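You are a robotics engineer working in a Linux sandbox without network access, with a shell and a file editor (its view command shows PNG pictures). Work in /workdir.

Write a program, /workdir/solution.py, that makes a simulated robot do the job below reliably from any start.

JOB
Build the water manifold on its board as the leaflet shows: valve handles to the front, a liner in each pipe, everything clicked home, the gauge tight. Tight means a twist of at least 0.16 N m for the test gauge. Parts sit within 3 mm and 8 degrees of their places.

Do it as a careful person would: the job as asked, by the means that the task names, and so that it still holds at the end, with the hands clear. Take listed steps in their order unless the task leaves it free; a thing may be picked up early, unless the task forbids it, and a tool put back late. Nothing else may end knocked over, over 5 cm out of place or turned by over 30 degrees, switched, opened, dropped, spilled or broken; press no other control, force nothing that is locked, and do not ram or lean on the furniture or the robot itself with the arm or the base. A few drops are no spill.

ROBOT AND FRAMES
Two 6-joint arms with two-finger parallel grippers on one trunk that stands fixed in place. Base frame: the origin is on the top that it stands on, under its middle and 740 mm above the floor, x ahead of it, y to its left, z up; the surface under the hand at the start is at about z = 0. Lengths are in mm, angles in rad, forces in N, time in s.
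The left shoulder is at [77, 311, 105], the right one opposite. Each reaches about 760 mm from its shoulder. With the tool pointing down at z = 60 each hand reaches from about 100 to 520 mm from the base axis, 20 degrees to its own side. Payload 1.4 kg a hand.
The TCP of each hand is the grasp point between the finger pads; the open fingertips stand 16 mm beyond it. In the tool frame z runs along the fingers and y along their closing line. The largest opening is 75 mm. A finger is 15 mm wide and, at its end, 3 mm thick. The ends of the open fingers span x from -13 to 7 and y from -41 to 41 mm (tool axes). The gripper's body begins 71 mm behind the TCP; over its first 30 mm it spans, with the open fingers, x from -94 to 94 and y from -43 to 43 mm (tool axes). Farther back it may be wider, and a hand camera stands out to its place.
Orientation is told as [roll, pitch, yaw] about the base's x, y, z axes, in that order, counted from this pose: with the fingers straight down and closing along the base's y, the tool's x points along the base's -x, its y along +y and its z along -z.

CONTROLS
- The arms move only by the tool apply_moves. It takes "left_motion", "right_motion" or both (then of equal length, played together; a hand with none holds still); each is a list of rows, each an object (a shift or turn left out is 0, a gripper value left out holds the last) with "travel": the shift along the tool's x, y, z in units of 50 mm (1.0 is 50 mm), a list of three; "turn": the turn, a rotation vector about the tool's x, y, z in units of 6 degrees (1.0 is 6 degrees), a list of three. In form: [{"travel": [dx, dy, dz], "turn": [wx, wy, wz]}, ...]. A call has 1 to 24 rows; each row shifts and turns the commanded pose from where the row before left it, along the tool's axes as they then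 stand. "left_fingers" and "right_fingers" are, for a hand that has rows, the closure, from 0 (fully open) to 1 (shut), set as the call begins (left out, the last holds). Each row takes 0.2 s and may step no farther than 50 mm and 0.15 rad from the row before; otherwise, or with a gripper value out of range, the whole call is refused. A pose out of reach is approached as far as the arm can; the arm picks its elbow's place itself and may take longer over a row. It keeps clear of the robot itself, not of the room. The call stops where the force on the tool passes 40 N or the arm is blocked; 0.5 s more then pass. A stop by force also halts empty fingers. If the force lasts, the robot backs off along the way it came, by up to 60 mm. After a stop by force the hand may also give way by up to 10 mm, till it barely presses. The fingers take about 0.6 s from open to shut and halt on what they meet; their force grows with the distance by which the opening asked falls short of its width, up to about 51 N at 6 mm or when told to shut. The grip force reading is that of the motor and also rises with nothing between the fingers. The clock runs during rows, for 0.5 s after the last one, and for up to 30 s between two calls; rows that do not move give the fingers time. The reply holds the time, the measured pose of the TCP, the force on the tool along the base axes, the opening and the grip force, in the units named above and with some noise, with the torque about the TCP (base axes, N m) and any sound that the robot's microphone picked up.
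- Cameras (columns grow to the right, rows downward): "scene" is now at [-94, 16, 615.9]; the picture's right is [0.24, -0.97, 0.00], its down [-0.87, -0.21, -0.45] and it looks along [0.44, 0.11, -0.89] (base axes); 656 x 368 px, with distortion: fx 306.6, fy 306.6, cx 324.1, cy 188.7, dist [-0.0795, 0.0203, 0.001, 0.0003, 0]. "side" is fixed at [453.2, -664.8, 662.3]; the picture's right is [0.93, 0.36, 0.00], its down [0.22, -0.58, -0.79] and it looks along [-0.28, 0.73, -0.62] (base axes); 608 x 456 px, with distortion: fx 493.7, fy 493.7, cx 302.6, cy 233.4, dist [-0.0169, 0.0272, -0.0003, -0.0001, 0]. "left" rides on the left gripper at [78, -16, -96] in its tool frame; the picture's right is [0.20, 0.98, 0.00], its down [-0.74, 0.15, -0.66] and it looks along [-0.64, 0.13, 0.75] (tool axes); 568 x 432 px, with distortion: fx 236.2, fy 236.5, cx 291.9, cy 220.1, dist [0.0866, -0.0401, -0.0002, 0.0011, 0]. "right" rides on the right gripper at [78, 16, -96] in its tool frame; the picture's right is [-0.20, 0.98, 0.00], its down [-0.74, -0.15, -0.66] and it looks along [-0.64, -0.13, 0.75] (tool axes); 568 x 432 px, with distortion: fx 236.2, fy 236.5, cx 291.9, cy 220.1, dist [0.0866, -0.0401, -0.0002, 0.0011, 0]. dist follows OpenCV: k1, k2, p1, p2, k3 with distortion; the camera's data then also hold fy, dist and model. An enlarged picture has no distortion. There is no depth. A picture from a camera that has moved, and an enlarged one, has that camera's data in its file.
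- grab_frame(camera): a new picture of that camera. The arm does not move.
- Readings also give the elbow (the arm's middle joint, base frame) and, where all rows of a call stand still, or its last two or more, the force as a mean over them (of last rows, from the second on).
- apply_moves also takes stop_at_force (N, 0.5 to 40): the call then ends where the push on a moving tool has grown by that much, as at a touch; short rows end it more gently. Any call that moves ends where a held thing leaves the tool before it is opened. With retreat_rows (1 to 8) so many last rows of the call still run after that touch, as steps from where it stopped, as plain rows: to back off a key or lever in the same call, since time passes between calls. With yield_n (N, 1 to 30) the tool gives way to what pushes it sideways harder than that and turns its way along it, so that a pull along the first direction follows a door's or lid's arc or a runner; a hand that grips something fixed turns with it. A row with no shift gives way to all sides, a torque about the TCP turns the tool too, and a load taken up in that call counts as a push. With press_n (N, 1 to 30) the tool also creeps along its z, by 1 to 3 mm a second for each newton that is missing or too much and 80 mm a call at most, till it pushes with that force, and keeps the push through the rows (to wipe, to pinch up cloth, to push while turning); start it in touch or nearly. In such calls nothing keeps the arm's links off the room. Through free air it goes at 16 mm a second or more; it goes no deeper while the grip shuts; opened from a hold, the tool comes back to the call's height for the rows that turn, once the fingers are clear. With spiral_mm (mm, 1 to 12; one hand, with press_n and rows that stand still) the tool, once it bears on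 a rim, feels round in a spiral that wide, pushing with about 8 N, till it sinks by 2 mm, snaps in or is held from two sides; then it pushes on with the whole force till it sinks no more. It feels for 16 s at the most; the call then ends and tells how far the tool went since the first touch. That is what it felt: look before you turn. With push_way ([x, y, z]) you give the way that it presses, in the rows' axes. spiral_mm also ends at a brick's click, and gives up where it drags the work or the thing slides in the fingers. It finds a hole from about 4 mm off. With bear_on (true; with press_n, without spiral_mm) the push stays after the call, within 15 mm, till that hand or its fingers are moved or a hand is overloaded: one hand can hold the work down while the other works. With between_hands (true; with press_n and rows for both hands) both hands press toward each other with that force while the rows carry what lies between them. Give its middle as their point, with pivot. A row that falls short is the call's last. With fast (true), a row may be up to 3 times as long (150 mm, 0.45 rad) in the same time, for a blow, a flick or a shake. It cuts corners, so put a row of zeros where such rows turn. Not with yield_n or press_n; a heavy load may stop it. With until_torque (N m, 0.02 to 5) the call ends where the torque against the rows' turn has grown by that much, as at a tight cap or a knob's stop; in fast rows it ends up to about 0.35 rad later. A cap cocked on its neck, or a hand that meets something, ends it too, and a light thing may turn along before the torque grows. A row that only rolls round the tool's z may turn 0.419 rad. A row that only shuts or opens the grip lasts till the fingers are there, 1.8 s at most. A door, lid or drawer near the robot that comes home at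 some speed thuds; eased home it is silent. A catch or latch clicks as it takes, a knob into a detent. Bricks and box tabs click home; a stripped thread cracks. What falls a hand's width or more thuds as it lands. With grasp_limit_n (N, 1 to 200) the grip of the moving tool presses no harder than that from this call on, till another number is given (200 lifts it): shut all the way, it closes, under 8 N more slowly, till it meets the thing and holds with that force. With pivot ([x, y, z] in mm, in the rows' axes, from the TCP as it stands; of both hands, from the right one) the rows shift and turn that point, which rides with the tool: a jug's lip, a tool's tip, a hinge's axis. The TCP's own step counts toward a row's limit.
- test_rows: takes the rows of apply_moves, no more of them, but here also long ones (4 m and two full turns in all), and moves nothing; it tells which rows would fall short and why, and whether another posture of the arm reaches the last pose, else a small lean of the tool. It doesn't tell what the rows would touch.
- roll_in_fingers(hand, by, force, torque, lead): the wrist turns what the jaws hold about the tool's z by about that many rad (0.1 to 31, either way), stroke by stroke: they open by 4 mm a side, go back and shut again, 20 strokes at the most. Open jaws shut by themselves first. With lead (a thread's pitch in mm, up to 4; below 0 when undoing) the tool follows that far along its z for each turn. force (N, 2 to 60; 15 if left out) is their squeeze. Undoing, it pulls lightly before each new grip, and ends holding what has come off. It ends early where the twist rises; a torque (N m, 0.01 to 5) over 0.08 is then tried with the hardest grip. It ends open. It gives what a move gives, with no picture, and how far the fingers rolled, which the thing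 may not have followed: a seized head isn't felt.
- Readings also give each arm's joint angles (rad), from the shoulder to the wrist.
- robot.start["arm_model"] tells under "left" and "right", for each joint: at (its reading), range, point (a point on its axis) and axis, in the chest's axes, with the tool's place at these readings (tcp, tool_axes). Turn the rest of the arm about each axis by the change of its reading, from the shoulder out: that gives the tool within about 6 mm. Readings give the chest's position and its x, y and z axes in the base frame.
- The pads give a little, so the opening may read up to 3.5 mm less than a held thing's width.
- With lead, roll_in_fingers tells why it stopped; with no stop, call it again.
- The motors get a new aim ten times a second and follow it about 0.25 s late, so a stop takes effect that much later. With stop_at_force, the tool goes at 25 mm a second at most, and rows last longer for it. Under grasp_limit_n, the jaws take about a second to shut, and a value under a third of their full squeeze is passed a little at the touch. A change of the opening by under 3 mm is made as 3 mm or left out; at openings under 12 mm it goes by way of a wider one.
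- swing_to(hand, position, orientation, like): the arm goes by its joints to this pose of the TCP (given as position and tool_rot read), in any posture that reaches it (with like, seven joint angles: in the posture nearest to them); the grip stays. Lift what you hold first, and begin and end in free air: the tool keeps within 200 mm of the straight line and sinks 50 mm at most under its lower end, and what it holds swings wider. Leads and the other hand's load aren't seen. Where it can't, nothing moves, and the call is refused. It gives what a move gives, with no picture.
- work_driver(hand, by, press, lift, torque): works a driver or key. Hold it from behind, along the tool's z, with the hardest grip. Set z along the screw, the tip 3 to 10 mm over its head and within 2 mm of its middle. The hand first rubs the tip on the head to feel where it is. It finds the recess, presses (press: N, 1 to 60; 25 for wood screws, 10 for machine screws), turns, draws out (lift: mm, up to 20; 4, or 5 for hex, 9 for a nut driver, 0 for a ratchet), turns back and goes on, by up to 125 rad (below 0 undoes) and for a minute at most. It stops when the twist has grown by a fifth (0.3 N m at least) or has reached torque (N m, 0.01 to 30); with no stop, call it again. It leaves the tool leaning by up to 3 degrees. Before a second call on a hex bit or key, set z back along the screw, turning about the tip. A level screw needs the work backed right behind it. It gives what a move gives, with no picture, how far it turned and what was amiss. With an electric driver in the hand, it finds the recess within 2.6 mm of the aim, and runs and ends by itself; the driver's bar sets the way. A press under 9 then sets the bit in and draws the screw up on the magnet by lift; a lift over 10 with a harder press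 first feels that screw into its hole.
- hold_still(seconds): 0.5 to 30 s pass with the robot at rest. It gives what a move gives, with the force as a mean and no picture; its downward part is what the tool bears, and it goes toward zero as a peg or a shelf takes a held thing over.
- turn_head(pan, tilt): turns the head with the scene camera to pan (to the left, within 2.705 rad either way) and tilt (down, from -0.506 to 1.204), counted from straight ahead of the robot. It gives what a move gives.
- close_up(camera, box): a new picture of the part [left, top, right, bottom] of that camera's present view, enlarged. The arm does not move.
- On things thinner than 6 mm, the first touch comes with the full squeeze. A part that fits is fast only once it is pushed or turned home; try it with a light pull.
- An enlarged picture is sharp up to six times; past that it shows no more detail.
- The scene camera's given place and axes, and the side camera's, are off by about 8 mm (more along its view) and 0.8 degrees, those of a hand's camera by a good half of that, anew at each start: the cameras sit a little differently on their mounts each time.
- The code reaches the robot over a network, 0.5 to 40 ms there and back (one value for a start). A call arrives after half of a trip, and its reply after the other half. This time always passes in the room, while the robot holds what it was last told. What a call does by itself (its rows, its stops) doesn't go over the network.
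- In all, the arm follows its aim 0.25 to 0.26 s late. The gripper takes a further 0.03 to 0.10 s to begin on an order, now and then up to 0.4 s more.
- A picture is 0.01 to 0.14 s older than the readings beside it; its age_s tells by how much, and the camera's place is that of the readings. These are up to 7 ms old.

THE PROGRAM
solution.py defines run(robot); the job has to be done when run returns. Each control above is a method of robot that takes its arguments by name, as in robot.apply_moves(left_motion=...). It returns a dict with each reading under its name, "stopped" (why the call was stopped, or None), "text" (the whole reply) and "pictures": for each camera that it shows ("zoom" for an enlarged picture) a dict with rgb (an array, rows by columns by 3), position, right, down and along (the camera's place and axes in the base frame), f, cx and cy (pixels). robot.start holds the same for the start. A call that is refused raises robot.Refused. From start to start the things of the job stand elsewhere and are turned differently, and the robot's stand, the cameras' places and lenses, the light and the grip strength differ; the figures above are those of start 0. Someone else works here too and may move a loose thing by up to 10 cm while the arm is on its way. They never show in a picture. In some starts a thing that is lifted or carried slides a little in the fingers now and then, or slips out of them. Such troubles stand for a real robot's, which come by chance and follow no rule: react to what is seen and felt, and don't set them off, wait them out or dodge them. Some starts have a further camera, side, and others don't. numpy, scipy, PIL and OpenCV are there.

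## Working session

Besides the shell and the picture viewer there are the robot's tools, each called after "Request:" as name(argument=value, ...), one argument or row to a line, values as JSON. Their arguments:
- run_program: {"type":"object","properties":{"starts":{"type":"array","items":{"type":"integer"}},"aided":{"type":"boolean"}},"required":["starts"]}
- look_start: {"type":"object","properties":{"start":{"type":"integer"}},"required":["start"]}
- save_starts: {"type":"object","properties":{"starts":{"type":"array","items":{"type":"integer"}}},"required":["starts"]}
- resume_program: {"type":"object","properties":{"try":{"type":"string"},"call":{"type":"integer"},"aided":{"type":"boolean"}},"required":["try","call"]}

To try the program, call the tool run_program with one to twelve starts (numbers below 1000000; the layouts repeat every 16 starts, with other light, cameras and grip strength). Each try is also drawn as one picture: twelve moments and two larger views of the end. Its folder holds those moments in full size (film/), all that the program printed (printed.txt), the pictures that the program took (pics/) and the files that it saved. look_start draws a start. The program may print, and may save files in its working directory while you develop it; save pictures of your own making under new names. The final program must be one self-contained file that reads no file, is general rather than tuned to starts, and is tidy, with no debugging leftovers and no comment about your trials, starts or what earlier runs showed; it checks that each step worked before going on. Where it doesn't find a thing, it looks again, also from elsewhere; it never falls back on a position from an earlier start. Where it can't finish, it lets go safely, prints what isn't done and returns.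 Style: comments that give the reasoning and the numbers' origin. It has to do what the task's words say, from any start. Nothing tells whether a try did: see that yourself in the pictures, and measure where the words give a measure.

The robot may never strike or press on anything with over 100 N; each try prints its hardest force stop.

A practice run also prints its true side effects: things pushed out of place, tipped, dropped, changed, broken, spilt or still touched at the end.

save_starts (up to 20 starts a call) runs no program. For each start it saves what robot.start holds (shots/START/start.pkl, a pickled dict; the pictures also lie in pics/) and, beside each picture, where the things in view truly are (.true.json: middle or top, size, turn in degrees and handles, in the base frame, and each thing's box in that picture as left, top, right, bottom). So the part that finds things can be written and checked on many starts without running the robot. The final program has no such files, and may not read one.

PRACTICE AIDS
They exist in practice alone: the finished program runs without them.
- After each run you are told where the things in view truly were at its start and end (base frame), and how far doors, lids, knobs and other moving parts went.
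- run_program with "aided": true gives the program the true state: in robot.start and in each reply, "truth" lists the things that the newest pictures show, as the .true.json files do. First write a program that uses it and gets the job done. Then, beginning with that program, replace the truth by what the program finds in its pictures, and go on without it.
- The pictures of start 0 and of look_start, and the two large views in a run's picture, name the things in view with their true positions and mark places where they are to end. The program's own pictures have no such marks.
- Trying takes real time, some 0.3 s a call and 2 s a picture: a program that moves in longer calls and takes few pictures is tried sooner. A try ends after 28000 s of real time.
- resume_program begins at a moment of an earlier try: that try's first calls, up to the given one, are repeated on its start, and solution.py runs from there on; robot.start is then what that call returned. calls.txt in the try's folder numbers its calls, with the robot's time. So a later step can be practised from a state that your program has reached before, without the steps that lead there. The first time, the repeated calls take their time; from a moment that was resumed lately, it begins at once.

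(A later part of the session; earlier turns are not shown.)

```bash
cd /workdir && cat src/g_find.py src/h_plan.py
```

```text
# ---------------------------------------------------------------------------------------------
# Finding things
# ---------------------------------------------------------------------------------------------

def kind_of(name):
    return name.split()[-1]


def around(point, reach):
    return point[0] - reach, point[0] + reach, point[1] - reach, point[1] + reach


class Finder:
    # Grid step and headings to try. The fixtures face the robot; loose things may lie anyhow.
    GRIDS = {
        'board': (8, np.arange(-20, 21, 2.5)), 'leaflet': (9, np.arange(-36, 37, 3)),
        'rack': (5, np.arange(-20, 21, 4)), 'bar': (6, np.arange(-180, 180, 3)),
        'clamp': (3, np.arange(0, 180, 10)), 'valve': (3, np.arange(0, 360, 60)),
        'gauge': (3, [0]), 'cap': (2.5, [0]), 'pipe': (2.5, [0]), 'liner': (2, [0]),
    }
    LOOSE = ['bar', 'first clamp', 'second clamp'] + [f'{c} {kind}' for kind in ('valve', 'cap') for c in OUTLETS]

    def __init__(self, rig):
        self.rig, self.world = rig, rig.world
        shapes = {'board': board_shape(), 'leaflet': leaflet_shape(), 'bar': bar_shape(),
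                  'pipe rack': rack_shape('wood', 20, 24), 'liner rack': rack_shape('brown', 17, 14),
                  'gauge': gauge_shape(), 'holder': holder_shape(),
                  'first clamp': clamp_shape(), 'second clamp': clamp_shape()}
        for colour in OUTLETS:
            shapes.update({colour + ' valve': valve_shape(colour), colour + ' pipe': pipe_shape(colour),
                           colour + ' liner': liner_shape(), colour + ' cap': cap_shape(colour)})
        for name, shape in shapes.items():
            self.world.add(name, shape)

    def known(self, name):
        return self.world.things[name].parent is not None

    def free_spot(self, name, pose):
        """Whether a thing could be at this pose without being inside another."""
        world, frames = self.world, self.world.frames()
        middle = carry(pose, world.things[name].shape.middle()[None])
        for other, shape, at, _ in world.screens(frames):
            point = carry(inverse(at), middle)[0]
            if other != name and any(np.all(s.planes[:, :3] @ point + s.planes[:, 3] < 0) for s in shape.solids):
                return False
        return True

    def turn_to_handle(self, view, name, frames):
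        """The turn about a valve's axis after which its handle meets most of its colour."""
        pose, camera = frames[name][0], frames[view.camera + ' camera'][0]
        *body, ring = self.world.things[name].shape.solids[:4]
        turns = spin(2, np.arange(0, 360, 3) * DEG)
        # Points toward the outer face; the inner one mirrors the brass.
        handle = np.array([(HANDLE_X - 1, y, z) for y in range(-7, 8, 2) for z in range(26, 60, 4)])
        points = carry(turns, handle).reshape(-1, 3)
        eye = (inverse(pose) @ camera)[:3, 3]
        # The ring and the leaflet may have the same colour; what is before them tells nothing either.
        beyond = 3 * points - 2 * eye
        blind = np.any([ring.hides(eye, beyond, 1)] + [solid.hides(eye, points, 0) for solid in body], 0)
        for other, shape, at, grow in self.world.screens(frames, view.camera):
            if other != name:
                ends = beyond if other == 'leaflet' else points
                blind |= shape.hides((inverse(at) @ camera)[:3, 3], carry(inverse(at) @ pose, ends), grow)
        pixels = view.pixels(carry(inverse(camera) @ pose, points))
        tint = view.look_up(view.colour_maps(1), list(COLOURS).index(name.split()[0]), pixels)
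        scores = ((tint - 0.4) * ~blind).reshape(len(turns), -1).sum(1)
        return turns[sum(np.roll(scores, k) for k in range(-2, 3)).argmax()]

    def try_pose(self, name, view, parent, pose, spread):
        self.world.put(name, parent, pose, spread)
        if parent in SIDE:
            self.loosen(name, 3)
        return self.world.fit(view, [name])

    def choose(self, name, guesses, least=0.0):
        """Fits each guess (view, parent, pose, spread) and keeps the best, if it is good."""
        world, thing = self.world, self.world.things[name]
        best = None
        for view, parent, pose, spread in guesses:
            match = self.try_pose(name, view, parent, pose, spread)
            if kind_of(name) == 'valve' and parent == 'table' and match.good(name):
                turn = self.turn_to_handle(view, name, world.frames(match.state))
                pose = pose @ spin(2, match.state[thing.slot][5]) @ turn
                match = self.try_pose(name, view, parent, pose, (*spread[:5], 0.06))
            there = match.good(name) or (parent in SIDE and match.sound(name))
            if there and match.merit(name) > least and self.free_spot(name, world.frames(match.state)[name][0]):
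                best, least = (match, parent, pose), match.merit(name)
        thing.parent = None
        if best:
            thing.parent, thing.pose = best[1:]
            world.accept(best[0])
        return bool(best)

    def search(self, name, views, region):
        """Looks for a thing that stands somewhere in a region (x0, x1, y0, y1) of the table."""
        step, yaws = self.GRIDS[kind_of(name)]
        self.world.things[name].parent = None
        x, y = np.meshgrid(np.arange(*region[:2], step), np.arange(*region[2:], step))
        places = np.c_[x.ravel(), y.ravel(), np.full(x.size, GAUGE_REST * (name == 'gauge'))]
        turns = spin(2, np.array(yaws) * DEG)
        found = [(score, view, pose) for view in views
                 for score, pose in self.world.scan(view, self.world.things[name].shape, places, turns, step, 5)
                 if self.free_spot(name, pose)]
        found.sort(key=lambda entry: -entry[0])
        # The place is left wide open, so that it does not pull on the camera's errors.
        spread = (4 * step, 4 * step, 0.1, 0.002, 0.002, (yaws[1] - yaws[0]) * DEG if len(yaws) > 1 else 0)
        return self.choose(name, [(view, 'table', pose, spread) for score, view, pose in found[:4]
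                                  if score > 0.75 * found[0][0]])

    def share_in(self, view, name, frames):
        camera = frames[view.camera + ' camera'][0]
        return view.shows(carry(inverse(camera) @ frames[name][0], self.world.skin(name))).mean()

    def in_sight(self, view, wanted=None):
        """The wanted thing, and those known that a view shows large enough to be told from chance edges."""
        world, frames = self.world, self.world.frames()
        eye = frames[view.camera + ' camera'][0][:3, 3]
        return [name for name, thing in world.things.items() if name == wanted or (
                name in frames and thing.slot and thing.parent not in SIDE and name not in ('leaflet', 'holder')
                and self.share_in(view, name, frames) > 0.1
                and view.focal[0] * np.ptp(thing.shape.corners(), axis=0).max()
                > 28 * length(carry(frames[name][0], thing.shape.middle()[None])[0] - eye))]

    def settle(self, view, names, again=True):
        """Fixes the camera by these things together. Returns those that are where they were thought."""
        dropped = []
        for _ in range(3):
            if not names:
                break
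            match = self.world.fit(view, names)
            sound = [name for name in names if match.sound(name)]
            amiss = [name for name in names if name not in sound and match.shown[name] > 0.12]
            if sound and not amiss:
                if match.strain > 7:
                    break
                self.world.accept(match)
                # With the camera fixed, things that stand a little off are easier to find.
                return sound + self.settle(view, dropped * again, False)
            names, dropped = sound, dropped + amiss
        return []

    def fit_fingers(self, view):
        """The fingers, which always show, tell how the camera sits on the hand."""
        names = [f'{view.camera} finger {sign}' for sign in (-1, 1)]
        match = self.world.fit(view, names)
        if all(match.good(name) for name in names):
            self.world.accept(match)

    def find_board(self):
        for pan in (None, 0.0, 0.6, -0.6):
            if pan is not None:
                self.rig.call('turn_head', pan=pan, tilt=0.95)
            if self.search('board', [self.rig.view('scene')], (120, 460, -450, 450)):
                return
        raise Trouble('the board is not to be seen')

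    def tiles(self):
        """The head camera's view of the job's area, and enlarged pictures that cover it."""
        rig, middle = self.rig, self.world.pose('board')[1, 3]
        rig.call('turn_head', pan=float(np.arctan2(middle, 400)), tilt=0.95)
        whole = rig.view('scene')
        self.settle(whole, ['board'])
        tile = np.array([(x, y, z) for x in (-130, 130) for y in (-200, 200) for z in (0, 60)], float)
        tiles = [rig.close_up('scene', tile + [x, middle + y, 0]) for y in (0, 360, -360) for x in (170, 390)]
        for view in tiles[:2]:
            self.settle(view, ['board'])
        return whole, tiles

    def table_area(self):
        middle = self.world.pose('board')[1, 3]
        return 20, 560, middle - 580, middle + 580

    def fill_racks(self, tiles):
        """Finds each colour's pipe. The liners are all alike, and are looked at as they are taken."""
        spread = (0.6, 0.6, 0.3, 0.012, 0.012, 0)     # they have play in their holes
        for colour, hole in zip(OUTLETS, RACK_HOLES):
            self.world.put(colour + ' liner', 'liner rack', shift(0, hole, LINER_REST), spread)
        frames = self.world.frames()
        view = max(tiles, key=lambda tile: self.share_in(tile, 'pipe rack', frames))
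        for colour in sorted(OUTLETS, key='white'.__eq__):
            holes = [shift(0, hole, PIPE_REST) for hole in RACK_HOLES]
            self.choose(colour + ' pipe', [(view, 'pipe rack', pose, spread) for pose in holes
                                           if self.free_spot(colour + ' pipe', frames['pipe rack'][0] @ pose)])

    def survey(self):
        """Finds everything with the head camera, while the arms are out of its way."""
        world = self.world
        for hand in SIDE:
            self.fit_fingers(self.rig.view(hand, self.rig.robot.start['pictures'][hand]))
            self.rig.park(hand)
        self.find_board()
        whole, tiles = self.tiles()
        middle = world.pose('board')[1, 3]
        self.search('leaflet', [whole], (330, 560, middle - 200, middle + 200))
        self.search('bar', [whole], (100, 520, middle - 250, middle + 250))
        for name in ['pipe rack', 'liner rack', 'gauge'] + self.LOOSE[1:]:
            self.search(name, tiles, self.table_area())
        if self.known('gauge'):
            world.put('holder', 'table', shift(*world.pose('gauge')[:2, 3]), np.zeros(6))
        if self.known('pipe rack') and self.known('liner rack'):
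            self.fill_racks(tiles)
        # From so far off, the models' errors alone misplace a thing by some millimetres.
        for name, thing in world.things.items():
            if thing.parent == 'table' and name != 'board':
                world.doubt(thing.slot, (2, 2, 0, 0, 0, 0.005))

    def look_again(self, name):
        """Looks for a lost thing with the head camera, and for the other loose things with it."""
        for hand in SIDE:
            self.rig.park(hand)
        whole, tiles = self.tiles()
        for other in {name, *self.LOOSE}:
            if not self.known(other):
                self.search(other, [whole] if other == 'bar' else tiles, self.table_area())

    def spot(self, hand, name):
        """Takes a close look at a part before it is picked up, and at what stands next to it."""
        world = self.world
        view, place = self.rig.view(hand), world.pose(name)[:3, 3]
        loose = [other for other in self.in_sight(view, name) if other in self.LOOSE and world.things[other].parent == 'table']
        for other in loose:
            world.doubt(world.things[other].slot, (1, 1, 0, 0, 0, 0.1 * (kind_of(other) == 'valve')))
        sound = self.settle(view, self.in_sight(view, name))
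        if name not in loose:
            rack = world.things[name].parent
            if name not in sound and kind_of(rack) == 'rack':
                world.doubt(world.things[rack].slot, (3, 6, 0, 0, 0, 0.02))
                sound = self.settle(view, [other for other in self.in_sight(view, name) if rack in (other, world.things[other].parent)])
            return name in sound
        for other in loose:
            was = world.pose(other)[:3, 3]
            if other == name or (other not in sound and length(was - place) < 110):
                self.search(other, [view], around(was, 25)) or self.search(other, [view], around(was, 130))
        return self.known(name)

    def loosen(self, name, by):
        """A held part may shift and swivel in the plane of the fingers, hardly across it."""
        world, thing = self.world, self.world.things[name]
        # A liner hangs by its thin flange, which lets it rock every way.
        turns = (0.04, 0.06, 0.04) if kind_of(name) == 'liner' else (0.004, 0.03, 0.004)
        pads = shift(GRIPS[kind_of(name)].pad[0], 0, GRIPS[kind_of(name)].pad[1])
        moves = twist_map(inverse(thing.pose) @ pads) * [1, 0.15, 1, *turns] * by
        world.cover[thing.slot, thing.slot] += moves @ moves.T
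        world.doubt(thing.slot, (0, 0, 0, 0, 0, 0.03 * by * (kind_of(name) == 'valve')))

    def shake(self, name):
        """Valves and pipes have a degree or so of play in their seats, and lean anew when touched."""
        if kind_of(name) in ('valve', 'pipe'):
            play = 0.012 if kind_of(name) == 'pipe' else 0.005
            self.world.doubt(self.world.things[name].slot, (0, 0, 0, play, play, 0))

    def held(self, view, name):
        """Finds a part in the fingers, where it may have slid and swivelled. Tells whether it was seen."""
        world, thing, hand = self.world, self.world.things[name], view.camera
        self.loosen(name, 0.7)
        match = world.fit(view, [name])
        if match.sound(name) and match.edges[name] > 0.72 and match.strain < 3.5:
            world.accept(match)
            return True
        kept = world.state.copy(), world.cover.copy(), thing.pose
        tool, point = world.pose(hand), np.array(GRIPS[kind_of(name)].point, float)
        was = inverse(tool) @ world.pose(name)
        x, z = np.meshgrid(np.arange(-24, 17, 2.0), np.arange(-12, 33, 2.0))
        places = carry(tool, np.c_[x.ravel(), 0 * x.ravel() + carry(was, point[None])[0, 1], z.ravel()])
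        turns = tool @ spin(1, np.arange(-48, 49, 4) * DEG) @ was
        turns[:, :3, 3] = -turns[:, :3, :3] @ point
        poses = [was] + [inverse(tool) @ pose for _, pose in world.scan(view, thing.shape, places, turns, 2, 3)]
        # Another pose has to fit clearly better than the one that is known.
        least = match.merit(name) + 0.1 if match.sound(name) else 0.0
        if self.choose(name, [(view, hand, pose, np.zeros(6)) for pose in poses], least):
            return True
        (world.state, world.cover, thing.pose), thing.parent = kept, hand
        if match.sound(name):
            world.accept(match)
        return match.sound(name)

    def close_up(self, camera, name, margin, below=0):
        """An enlarged picture of a thing, with a margin round it and so much more of what is under it."""
        corners = carry(self.world.pose(name), self.world.things[name].shape.corners())
        box = margin * np.array([(x, y, z) for x in (-1, 1) for y in (-1, 1) for z in (-1 - below / margin, 1)])
        return self.rig.close_up(camera, (corners[:, None] + box).reshape(-1, 3))

    def sight(self, hand, name, close):
        """Looks at a held part together with the things under it. Tells whether both were seen."""
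        view = self.close_up(hand, name, 8, 22) if close else self.rig.view(hand)
        return all([self.settle(view, self.in_sight(view)), self.held(view, name)])

    def cross_check(self, name):
        """A hand's camera judges distance poorly; the head's sees a held part from another side."""
        self.world.doubt(self.world.slots['scene camera'], (1.5, 1.5, 1.5, 0.002, 0.002, 0.002))
        view = self.close_up('scene', name, 8, 60)
        if self.settle(view, self.in_sight(view)):
            self.loosen(name, 0.4)
            self.settle(view, [name])


# ---------------------------------------------------------------------------------------------
# Choosing the hand and the grasp
# ---------------------------------------------------------------------------------------------

Grip = namedtuple('Grip', 'width point pad headings alike depth push tilt')
# A move takes a part to a seat on its parent. Of the part's tilt in the fingers, a share is made up for.
Move = namedtuple('Move', 'cost hand grasp parent seat share', defaults=[1.0])
HEADINGS = np.arange(0, 360, 15)
PITCHES = np.arange(-20, 61, 5)

# For each kind of part: its width in the fingers; a point of it, and the point of the pads (x, z)
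# that goes there; the headings from which it can be taken; the turns that leave it looking the same;
# how deep it goes into its seat; the hardest push that it may need; and the tilt at which it still enters.
GRIPS = {
    'bar': Grip(26, (0, -4, 15.5), (0, 3), (90, 270), (0,), CRADLE_TOP - CRADLE_FLOOR, 10, 0.01),
    'clamp': Grip(24, (0, 0, 10), (0.5, 9), (0, 180), (0, 180), PIN_TOP - CRADLE_TOP, 35, 0.02),
    'gauge': Grip(50, (0, 0, 38), (0, 0), HEADINGS, HEADINGS, 10.5, 5, 0.02),
    'valve': Grip(26, (0, 0, 55), (-1, 0), (330, 345, 0, 15, 30), (0,), 20, 35, 0.02),
    'pipe': Grip(15.6, (0, 0, 70), (-1, 0), HEADINGS, HEADINGS, 21, 35, 0.03),
    'liner': Grip(15.2, (0, 0, 18.9), (1.5, 10.5), HEADINGS, HEADINGS, 18.1, 0, 0.14),
    'cap': Grip(25, (0, 0, 20), (-1, 3), HEADINGS, HEADINGS, 22, 35, 0.03),
    'hump': Grip(0, (0, 0, 17), (1, 15), HEADINGS, (0,), 12, 35, 0),    # of a clamp, under the shut fingers
}
SPARE = 14      # how much wider than a part the fingers go down round it
HOVER = 28      # how high over its seat's mouth a part arrives
DETOUR = 4      # the cost of setting a part down on its way


def grasps(kind):
    """The tool's pose in the part's frame, for each pitch and heading."""
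    grip = GRIPS[kind]
    return (shift(*grip.point) @ spin(2, HEADINGS * DEG) @ spin(1, np.pi - PITCHES[:, None] * DEG)
            @ shift(-grip.pad[0], 0, -grip.pad[1]))


def tilt_in_fingers(held, grasp):
    """The turn about a held part's foot that would bring it back to the tilt of the planned grasp."""
    return as_six(inverse(held) @ inverse(grasp)) * [0, 0, 0, 1, 1, 0]


class Planner:
    def __init__(self, world):
        self.world = world

    def rises(self, name, pose):
        """How far over its grasp the hand looks at a part, and how far it lifts it."""
        heights = carry(pose, self.world.things[name].shape.corners())[:, 2]
        tips = carry(pose, np.array([GRIPS[kind_of(name)].point]))[0, 2] - 17 + GRIPS[kind_of(name)].pad[1]
        return max(Room.LOOSE_TOP, heights.max()) + 14 - tips, (100 if kind_of(name) == 'pipe' else 80) - heights.min()

    def raised(self, hand, tools, rise):
        """Tool poses so much higher, leaning outward where the wrist would else be at its stop."""
        poses = shift(z=rise) @ tools
        wrist = self.world.read_for(hand, np.nan_to_num(posture(hand, poses), nan=1.0))[..., 3]
        out = poses[..., :2, 3] - arm_base(hand)[:2, 3]
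        yaw = np.arctan2(out[..., 1], out[..., 0])
        turn = spin(2, yaw) @ spin(1, -np.clip(wrist + 0.16 - JOINT_HIGH[3], 0, 0.25)) @ spin(2, -yaw)
        poses[..., :3, :3] = (turn @ poses)[..., :3, :3]
        return poses

    def rate(self, room, tools, stops, opening, push=0.0, spare=1.0):
        """The cost of each tool pose, by the joints' room and the gaps round the hand.

        Each stop is a rise over the pose and the floor that the hand has to clear there.
        """
        hand, costs = room.hand, np.zeros(tools.shape[:-2])
        for rise, floor in stops:
            true = posture(hand, self.raised(hand, tools, rise) if floor else shift(z=rise) @ tools)
            live = np.isfinite(costs) & (joint_room(true) > -0.1)
            costs[~live] = np.inf
            if not live.any():
                break
            true = true[live]
            read = self.world.read_for(hand, true)
            slack = joint_room(read) - 0.035 * spare
            if push and rise == stops[0][0]:
                slack = np.minimum(slack, joint_room(read + give(hand, read, -push * UP)) + 0.03 * (1 - spare))
            tips, rest = room.clearance(true, opening, None, floor)
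            gap = np.minimum(tips - 2 * spare, rest - 4 * spare)
            cost = 0.5 * np.exp(-np.maximum(slack, 0) / 0.04) + 1.5 * np.exp(-np.maximum(gap, 0) / 4)
            cost += abs(true[:, 4:] - [np.pi / 2, 0]) @ [0.2, 0.05]
            costs[live] += np.where((slack > 0) & (gap > 0), cost, np.inf)
        return costs

    def taking(self, room, name, pose, headings=None):
        look, lift = self.rises(name, pose)
        stops = [(3, 0), (25, 0), (look, Room.LOOSE_TOP), (lift, Room.LOOSE_TOP)]
        grip = GRIPS[kind_of(name)]
        costs = self.rate(room, pose @ grasps(kind_of(name)), stops, grip.width + SPARE)
        if kind_of(name) == 'valve':    # its turn shows best with the handle toward the camera
            costs += 0.6 * np.sin(HEADINGS * DEG) ** 2
        return np.where(np.isin(HEADINGS, grip.headings if headings is None else headings), costs, np.inf)

    def seating(self, room, name, tools, spare=1.0):
        grip = GRIPS[kind_of(name)]
        stops = [(11 if kind_of(name) == 'liner' else 4, 0), (grip.depth + 8, 0), (grip.depth + HOVER, 1)]
        # A pitched hand pushes with its weak wrist, and its camera sees the seat from the side.
        pitch = np.arccos(np.clip(-tools[..., 2, 2], -1, 1)) / DEG
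        costs = self.rate(room, tools, stops, grip.width + 10, grip.push, spare) + (pitch / 25) ** 2
        return np.where((kind_of(name) == 'gauge') & (pitch > 3) & (spare == 1), np.inf, costs)

    def best(self, hand, name, taking, leaving, parent, seat, turns):
        """The cheapest grasp that serves at both ends, with the part left in any of these turns."""
        total = np.array([taking + np.roll(leaving, -list(HEADINGS).index(turn), 1) for turn in turns])
        turn, pitch, heading_ = np.unravel_index(total.argmin(), total.shape)
        return Move(total.min(), hand, grasps(kind_of(name))[pitch, heading_], parent, seat @ spin(2, turns[turn] * DEG))

    def resting_places(self, room, hands):
        """A few places on the table with free room round them, the best for these arms first."""
        x, y = np.meshgrid(np.arange(130, 400, 10.0), np.arange(-450, 450, 10.0))
        places = np.c_[x.ravel(), y.ravel(), np.full(x.size, 30.0)]
        free = room.gaps(places[:, None] + np.vstack([20 * circle(6), 45 * circle(12)]) - [0, 0, 20], -30).min(1)
        reach = np.array([length(places[:, :2] - arm_base(hand)[:2, 3]) for hand in hands])
        costs = np.where((free > 0) & (reach.min(0) > 190), abs(reach.max(0) - 280) - 4 * free, np.inf)
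        for _ in range(4):
            place = places[costs.argmin()]
            if np.isfinite(costs.min()):
                yield shift(*place[:2])
            costs[length(places - place) < 70] = np.inf

    def plan(self, name, parent, seat, at_work, arrived):
        """The next move of a part: to its seat, or else to a place from which it can be taken there."""
        world, grip = self.world, GRIPS[kind_of(name)]
        rooms = {hand: Room(world, hand, [name, *SIDE]) for hand in SIDE}
        # Changing arms takes time, so the one that is at work is preferred.
        taking = {hand: self.taking(rooms[hand], name, world.pose(name)) + 0.8 * (hand != at_work) for hand in SIDE}
        if arrived:     # over the part already, the hand keeps its turn unless another is much better
            alike = np.sum((world.pose(name) @ grasps(kind_of(name)))[..., :3, :3] * world.pose(at_work)[:3, :3], (2, 3))
            taking[at_work] += np.minimum(3 - alike, 1)
        seating = {hand: self.seating(rooms[hand], name, world.pose(parent) @ seat @ grasps(kind_of(name))) for hand in SIDE}
        moves = [self.best(hand, name, taking[hand], seating[hand], parent, seat, grip.alike) for hand in SIDE]
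        if min(move.cost for move in moves) > DETOUR + 2:
            for place in self.resting_places(rooms['left'], SIDE):
                there = {hand: self.taking(rooms[hand], name, place, HEADINGS) for hand in SIDE}
                for turn in HEADINGS[::2] if len(grip.alike) < 3 else (0,):
                    allowed = np.where(np.isin(HEADINGS, grip.headings), 0, np.inf)
                    onward = min(self.best(hand, name, np.roll(there[hand], -list(HEADINGS).index(turn), 1) + allowed,
                                           seating[hand], parent, seat, grip.alike).cost for hand in SIDE)
                    for hand in SIDE:
                        move = self.best(hand, name, taking[hand], there[hand], 'table', place,
                                         (turn,) if len(grip.alike) < 3 else grip.alike)
                        moves.append(move._replace(cost=move.cost + onward + DETOUR))
        if not arrived and min(move.cost for move in moves) == np.inf:
            # From afar a part's turn may be misjudged; any grasp will do to go and look.
            moves = [self.best(hand, name, self.taking(rooms[hand], name, world.pose(name), HEADINGS),
                               np.zeros_like(taking[hand]), parent, seat, (0,)) for hand in SIDE]
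        move = min(moves, key=lambda move: move.cost)
        if not np.isfinite(move.cost):
            raise Trouble(f'no grasp takes the {name} to its place')
        return move

    def pushing(self, name):
        """The hand, and its pose against a clamp, that pushes the clamp home."""
        tools = self.world.pose(name) @ grasps('hump')
        costs = {hand: self.seating(Room(self.world, hand, [name, *SIDE]), 'hump', tools) for hand in SIDE}
        hand = min(SIDE, key=lambda hand: costs[hand].min())
        if not np.isfinite(costs[hand].min()):
            raise Trouble(f'no hand gets at the {name}')
        return hand, grasps('hump').reshape(-1, 4, 4)[costs[hand].argmin()]

    def aim(self, name, move, turns):
        """Fits a move to the way that the part now lies in the fingers. None if the arm cannot follow it."""
        world, grip = self.world, GRIPS[kind_of(name)]
        room, tool = Room(world, move.hand, [name, *SIDE]), world.pose(move.hand)
        held = inverse(tool) @ world.pose(name)
        tilt, shares = tilt_in_fingers(held, move.grasp), np.linspace(1, 0, 5)
        seats = move.seat @ spin(2, np.array(turns) * DEG)
        tools = world.pose(move.parent) @ seats[:, None] @ inverse(np.array([held @ nudge(tilt * (1 - share)) for share in shares]))
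        if move.parent == 'table':
            costs = self.rate(room, tools, [(3, 0), (25, 0), (80, Room.LOOSE_TOP)], grip.width + 12, 0, 0.3)
        else:
            costs = self.seating(room, name, tools, 0.3)
        left = (1 - shares) * length(tilt) / grip.tilt
        costs += np.where(left <= 1, 3 * left ** 2, np.inf) + 0.3 * (np.array(turns) > 0)[:, None]
        turn, share = np.unravel_index(costs.argmin(), costs.shape)
        return move._replace(seat=seats[turn], share=shares[share]) if np.isfinite(costs.min()) else None

    def rest(self, name, move):
        """A move that stands the held part on the table, to be taken anew."""
        for place in self.resting_places(Room(self.world, move.hand, [name, *SIDE]), [move.hand]):
            aimed = self.aim(name, move._replace(parent='table', seat=place), HEADINGS)
            if aimed:
                return aimed
        raise Trouble(f'there is nowhere to set the {name} down')
```

```bash
cd /workdir && cat src/i_job.py
```

```text
# ---------------------------------------------------------------------------------------------
# The job
# ---------------------------------------------------------------------------------------------

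BAR_WEIGHT = 6.5
SNAPS = ('clamp', 'valve', 'pipe', 'cap')
SMALL = ('pipe', 'liner', 'cap')    # these are aimed by enlarged pictures


def steps():
    """The leaflet's steps: each part, the thing it sits on, and its pose there."""
    yield 'bar', 'board', shift(z=CRADLE_FLOOR)
    yield 'first clamp', 'board', shift(0, PIN_Y, CRADLE_TOP)
    yield 'second clamp', 'board', shift(0, -PIN_Y, CRADLE_TOP)
    yield 'gauge', 'bar', shift(0, PORT_Y, PORT_TOP - GRIPS['gauge'].depth)
    for colour in OUTLETS:
        yield colour + ' valve', 'bar', shift(0, STUB_Y[colour], STUB_TOP - GRIPS['valve'].depth)
    for kind, under, top in (('pipe', 'valve', 66), ('liner', 'pipe', 83.8), ('cap', 'pipe', 85.3)):
        for colour in OUTLETS:
            yield f'{colour} {kind}', f'{colour} {under}', shift(z=top - GRIPS[kind].depth)


class Job:
    def __init__(self, robot):
        self.rig = Rig(robot)
        self.world = self.rig.world
        self.finder, self.planner = Finder(self.rig), Planner(self.world)
        self.hand = None    # the one at work; the other is parked
        self.move = None    # of the part in hand
        self.troubles = Trouble, robot.Refused, np.linalg.LinAlgError
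        self.done = []
        self.fast = set()   # the parts that were heard to snap home, and the gauge once tight

    def use(self, hand):
        if self.hand not in (hand, None):
            self.rig.park(self.hand)
        self.hand = hand

    def holds(self, name):
        return self.world.things[name].parent in SIDE

    def held(self, name):
        """A held part's pose in the tool."""
        return inverse(self.world.pose(self.hand)) @ self.world.pose(name)

    def seat(self):
        return self.world.pose(self.move.parent) @ self.move.seat

    def over(self, name, rise):
        """The tool's pose that has the held part so high over its seat."""
        held = self.held(name)
        left = tilt_in_fingers(held, self.move.grasp) * (1 - self.move.share)
        return self.seat() @ shift(z=rise) @ inverse(held @ nudge(left))

    def offset(self, name):
        """Where a part is thought to be, against its seat."""
        return as_six(inverse(self.seat()) @ self.world.pose(name))

    def foot(self, name):
        """The lowest corners of a held part, in the tool."""
        corners = self.world.things[name].shape.corners()
        return carry(self.held(name), corners[corners[:, 2] < 2])

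    def height(self, name):
        """How high the highest point of a held part's foot is over its seat."""
        return carry(inverse(self.seat()) @ self.world.pose(self.hand), self.foot(name))[:, 2].max()

    def approach(self, name, parent, seat):
        """Brings a hand over a part, and returns that pose once the part is seen right under it."""
        world, rig = self.world, self.rig
        seen = False
        for _ in range(6):
            if not self.finder.known(name):
                self.finder.look_again(name)
                self.hand, seen = None, False
            if not self.finder.known(name):
                raise Trouble(f'the {name} is not to be found')
            move = self.move = self.planner.plan(name, parent, seat, self.hand, seen)
            pose = world.pose(name)
            above = self.planner.raised(move.hand, pose @ move.grasp, self.planner.rises(name, pose)[0])
            off = as_six(inverse(world.pose(move.hand)) @ above)
            if seen and move.hand == self.hand and length(off[:3]) < 30 and length(off[3:]) < 0.45:
                return above
            self.use(move.hand)
            rig.travel(move.hand, posture(move.hand, above), GRIPS[kind_of(name)].width + SPARE)
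            seen = self.finder.spot(move.hand, name)
        raise Trouble(f'the {name} cannot be made out')

    def take(self, name, parent, seat):
        """Closes a hand on a part, and lifts it unless it stands in its seat already."""
        world, rig, grip = self.world, self.rig, GRIPS[kind_of(name)]
        above = self.approach(name, parent, seat)
        hand, pose, seated = self.hand, world.pose(name), world.things[name].parent == parent
        tool = pose @ self.move.grasp
        rig.steer(hand, above, 25)
        rig.steer(hand, shift(z=15) @ tool, 20)
        rig.servo(hand, tool, 0.7 if kind_of(name) == 'liner' else 1.8, pace=10)
        if not grip.width - 4 < rig.set_fingers(hand, 0) < grip.width + 2:
            raise Trouble(f'the fingers did not close on the {name}')
        # The flat fingers square the part up and centre it; only its place in their plane stays.
        off = as_six(inverse(world.pose(hand)) @ tool) * [1, 0, 1, 0, 1, 0]
        world.put(name, hand, nudge(off) @ inverse(self.move.grasp), (0, 0, 0, 0, 0, 0.12 * (kind_of(name) == 'valve')))
        self.finder.loosen(name, 1.5)
        if seated and self.move.parent == parent:
            if len(grip.alike) > 1:
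                turn = heading(inverse(world.pose(parent) @ seat) @ pose)
                step = 2 * np.pi / len(grip.alike)
                self.move = self.move._replace(seat=seat @ spin(2, step * round(turn / step)))
            return self.sight(name)
        rig.weight[hand] = BAR_WEIGHT * (name == 'bar')
        rig.steer(hand, shift(z=25) @ tool, 12)
        rig.servo(hand, self.planner.raised(hand, tool, self.planner.rises(name, pose)[1]), 6, pace=25)
        self.finder.held(self.finder.close_up(hand, name, 15) if kind_of(name) in SMALL else rig.view(hand), name)

    def sight(self, name, close=None):
        """Looks at the held part and its seat; failing that, in the other enlargement."""
        close = kind_of(name) in SMALL if close is None else close
        self.finder.shake(self.move.parent)
        if not (self.finder.sight(self.hand, name, close) or self.finder.sight(self.hand, name, not close)):
            raise Trouble(f'the {name} or its seat cannot be made out')

    def keep_aim(self, name):
        aimed = self.planner.aim(name, self.move, (0,))
        if not aimed:
            raise Trouble(f'the {name} has shifted in the fingers')
        self.move = aimed

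    def bring(self, name, rise):
        """Carries the held part over its seat, with room to spare should it slide, and looks at both."""
        load = self.world.things[name].shape, self.held(name)
        above = self.planner.raised(self.hand, self.over(name, rise), HOVER)
        self.rig.travel(self.hand, self.rig.reach(self.hand, above), load=load)
        self.sight(name, False)
        self.keep_aim(name)

    def enter(self, name):
        """Gets the held part's foot into its seat. Where it lands on the rim, it is lifted and aimed anew."""
        rig, hand, mouth = self.rig, self.hand, GRIPS[kind_of(name)].depth
        # A miss that the pictures do not show is searched for on a small circle.
        for aside in shift(*np.vstack([np.zeros((2, 3)), 1.3 * circle(6)[[0, 3, 1, 4, 2, 5]]]).T):
            rig.servo(hand, aside @ self.over(name, mouth + 5), 1.5, self.foot(name))
            self.sight(name)
            if kind_of(name) in SMALL:
                self.finder.cross_check(name)
            self.keep_aim(name)
            rig.servo(hand, aside @ self.over(name, mouth + 2.5), 0.6, self.foot(name))
            for rise in (mouth - 3, mouth - 8):
                rig.steer(hand, aside @ self.over(name, rise), 4, free=False)
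            if name == 'bar':
                # The cradles' end walls have no lead-in: an end that lands on one is slid off it.
                for along in (0, 4, -4, 0):
                    rig.steer(hand, shift(*along * self.seat()[:3, 1]) @ self.over(name, 14), 4, free=False)
            self.sight(name)
            if self.height(name) < mouth - (4.5 if name == 'bar' else 2.5):
                return
        raise Trouble(f'the {name} does not enter its seat')

    def lower(self, name):
        """Lowers the held part till it is home or holds the hand up. A liner falls the rest of the way."""
        lowest = 6 if kind_of(name) == 'liner' and self.move.parent != 'table' else -4
        for rise in np.arange(self.offset(name)[2] - 7, lowest - 5, -7):
            self.rig.steer(self.hand, self.over(name, max(rise, lowest)), 4, free=False)
            if self.offset(name)[2] > rise + 5:
                break

    def let_go(self, name):
        """Opens the fingers with the arm slack, and draws the hand up and clear."""
        world, rig, hand, kind = self.world, self.rig, self.hand, kind_of(name)
        rig.weight[hand] = 0.0
        rig.play(hand, [rig.lead(hand, world.q[hand], 0.5)] * 2)
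        proud = kind in SNAPS and name not in self.fast and self.move.parent != 'table'
        world.put(name, self.move.parent, self.move.seat @ shift(z=proud * max(0, self.offset(name)[2])),
                  (0.4, 0.4, 2, 0.008, 0.008, 0.1 * (kind == 'valve')))
        for touched in (name, name, self.move.parent):
            self.finder.shake(touched)
        rig.set_fingers(hand, GRIPS[kind].width + 12)
        top = carry(world.pose(name), world.things[name].shape.corners())[:, 2].max()
        tool = world.pose(hand)
        rig.steer(hand, shift(z=12) @ tool, 8)
        rig.steer(hand, self.planner.raised(hand, tool, max(top, Room.LOOSE_TOP) + 30 - tool[2, 3]), 20)

    def set_down(self, name):
        self.bring(name, 15)
        self.lower(name)
        self.let_go(name)
        self.world.doubt(self.world.things[name].slot, (2, 2, 0, 0, 0, 0))

    def screw(self):
        """Screws the gauge in, stroke by stroke, and tightens it."""
        world, rig, hand = self.world, self.rig, self.hand
        level = list(PITCHES).index(0)
        seat = self.seat()
        tools = seat @ shift(z=2) @ grasps('gauge')[level]
        free = np.isfinite(self.planner.seating(Room(world, hand, ['gauge', *SIDE]), 'gauge', seat @ grasps('gauge')[level]))
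        # A stroke goes clockwise over the longest run of headings that the arm has room for.
        joined = free & np.roll(free, 1) & (abs(np.diff(posture(hand, tools)[np.arange(-1, len(tools)), 5])) < 1)
        runs = [np.argmin(np.roll(joined, -1 - i)[::-1]) for i in range(len(tools))]
        first, stroke = tools[np.argmax(runs)], max(runs) * 15 * DEG
        if stroke < 0.5:
            raise Trouble('there is no room to turn the gauge')

        def turn(start, end, push=0.0):
            """Turns the tool clockwise about the port. Returns the twist, by the lag of the wrist's roll."""
            angles = np.linspace(start, end, int(abs(end - start) / 0.13) + 2)[1:]
            lag = rig.follow(hand, seat @ spin(2, -angles) @ inverse(seat) @ first, push)
            return SIDE[hand] * lag[5] * STIFFNESS[5] / 1000

        def regrip(angle, squeeze):
            rig.set_fingers(hand, GRIPS['gauge'].width + 12)
            turn(angle, 0)
            rig.servo(hand, first, 1.5)
            if abs(rig.set_fingers(hand, 0, squeeze) - GRIPS['gauge'].width) > 4:
                raise Trouble('the gauge is out of its port')

        world.put('gauge', 'bar', self.move.seat, (0.3, 0.3, 0.5, 0.008, 0.008, 0))
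        angle = (heading(first) - heading(world.pose(hand)) + 0.2) % (2 * np.pi) - 0.2
        # The thread has four turns. A grip of 8 N slips at about 0.25 N m, which ends the free run
        # gently; one of 20 N slips at about 0.55 N m, well over the twist asked for and friction.
        for _ in range(int(6 * 2 * np.pi / stroke) + 3):
            regrip(angle, 8)
            angle = stroke
            if turn(0, stroke, 2) > 0.15:
                regrip(angle, 20)
                twists = []
                for angle in np.arange(0.1, 0.51, 0.1):
                    twists.append(turn(angle - 0.1, angle))
                if max(twists) > 0.35:
                    return self.fast.add('gauge')
        raise Trouble('the gauge does not get tight')

    def is_home(self, name):
        """Looks at a part that was let go. Half the allowed offsets leave room for the look's own error."""
        view = self.finder.close_up(self.hand, name, 10, 30) if kind_of(name) in SMALL else self.rig.view(self.hand)
        if not (name in self.finder.settle(view, self.finder.in_sight(view, name)) or name in self.fast):
            self.world.things[name].parent = None
            return False
        off = self.offset(name)
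        if kind_of(name) in SNAPS:
            return name in self.fast and abs(off[5]) < 4 * DEG
        return name == 'gauge' or abs(off[2]) < 1.5

    def advance(self, name, parent, seat, misses):
        """Takes a part on by one move, from wherever it is. Tells whether it is then home."""
        kind = kind_of(name)
        if not self.holds(name):
            self.take(name, parent, seat)
        snaps = self.rig.snaps
        if self.move.parent == 'table' or self.height(name) > GRIPS[kind].depth or length(self.offset(name)[:2]) > 8:
            turns = GRIPS[kind].alike
            self.move = (misses < 2 and self.planner.aim(name, self.move, turns)) or self.planner.rest(name, self.move)
            if self.move.parent == 'table':
                self.set_down(name)
                return False
            self.bring(name, GRIPS[kind].depth)
            self.enter(name)
        if name == 'gauge':
            self.screw()
        else:
            self.lower(name)
            if kind in SNAPS and name not in self.fast:
                self.rig.press(self.hand, self.over(name, 0), snaps)
                if self.rig.snaps > snaps:
                    self.fast.add(name)
        self.let_go(name)
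        return self.is_home(name)

    def back_off(self, name):
        """After a failure the hand goes straight up till it is clear, with the part if it holds it."""
        world, rig, hand = self.world, self.rig, self.hand
        if self.holds(name) and name in self.fast:
            return self.let_go(name)
        load = (world.things[name].shape, self.held(name)) if self.holds(name) else None
        if not load:
            rig.set_fingers(hand, max(world.opening[hand], GRIPS[kind_of(name)].width + SPARE))
        rises = np.arange(0, 130, 10)
        poses = self.planner.raised(hand, np.array([world.pose(hand)] * len(rises)), rises)
        true = posture(hand, poses)
        within = np.flatnonzero(joint_room(true) > 0)
        if len(within):
            gaps = np.minimum(*Room(world, hand).clearance(true[within], world.opening[hand], load, Room.LOOSE_TOP))
            rig.servo(hand, poses[within[np.minimum(gaps, 12).argmax()]], 4, pace=10)

    def fit(self, name, parent, seat):
        """One part, from where it lies to its seat. A part that keeps missing is set down and taken anew."""
        misses = 0
        for _ in range(10):
            try:
                if self.advance(name, parent, seat, misses):
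                    return
                misses = 0
            except self.troubles as trouble:
                print(f'Trying again: {trouble}.')
                misses = (misses + 1) * self.holds(name)
                self.calmly(self.back_off, name)
        raise Trouble(f'the {name} could not be fitted')

    def push_home(self, name):
        """Pushes on a clamp with the shut fingers, as the gauge leaves no room to grip it."""
        world, rig = self.world, self.rig
        hand, grasp = self.planner.pushing(name)
        self.use(hand)
        above = self.planner.raised(hand, world.pose(name) @ grasp, GRIPS['hump'].depth + HOVER)
        rig.travel(hand, rig.reach(hand, above), 1)
        world.doubt(world.things[name].slot, (0, 0, 2, 0, 0, 0))
        view = rig.view(hand)
        self.finder.settle(view, self.finder.in_sight(view, name))
        rig.servo(hand, shift(z=6) @ world.pose(name) @ grasp, 1.5)
        rig.press(hand, world.pose(name) @ grasp, rig.snaps)
        rig.steer(hand, above, 12)

    def build(self):
        self.finder.survey()
        for name, parent, seat in steps():
            self.fit(name, parent, seat)
            self.done.append(name)
            # A sideways push on a tall part rolls the bar, which can lever a clamp off its catch.
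            if self.rig.popped:
                self.rig.popped = False
                for clamp in (part for part in self.done if kind_of(part) == 'clamp'):
                    self.calmly(self.push_home, clamp)

    def give_up(self):
        for name in [name for name, _, _ in steps() if self.holds(name)]:
            self.move = self.planner.rest(name, self.move)
            self.set_down(name)

    def calmly(self, action, *arguments):
        """Does what can be done of an action that only clears up."""
        try:
            if self.hand:
                action(*arguments)
        except self.troubles as trouble:
            print(f'While clearing up: {trouble}.')


def run(robot):
    job = Job(robot)
    try:
        job.build()
    except job.troubles as trouble:
        print(f'Stopping: {trouble}.')
        job.calmly(job.give_up)
    job.calmly(job.use, None)
    left = [name for name, _, _ in steps() if name not in job.done]
    print('Not fitted: ' + ', '.join(left) + '.' if left else 'The manifold is built.')
```

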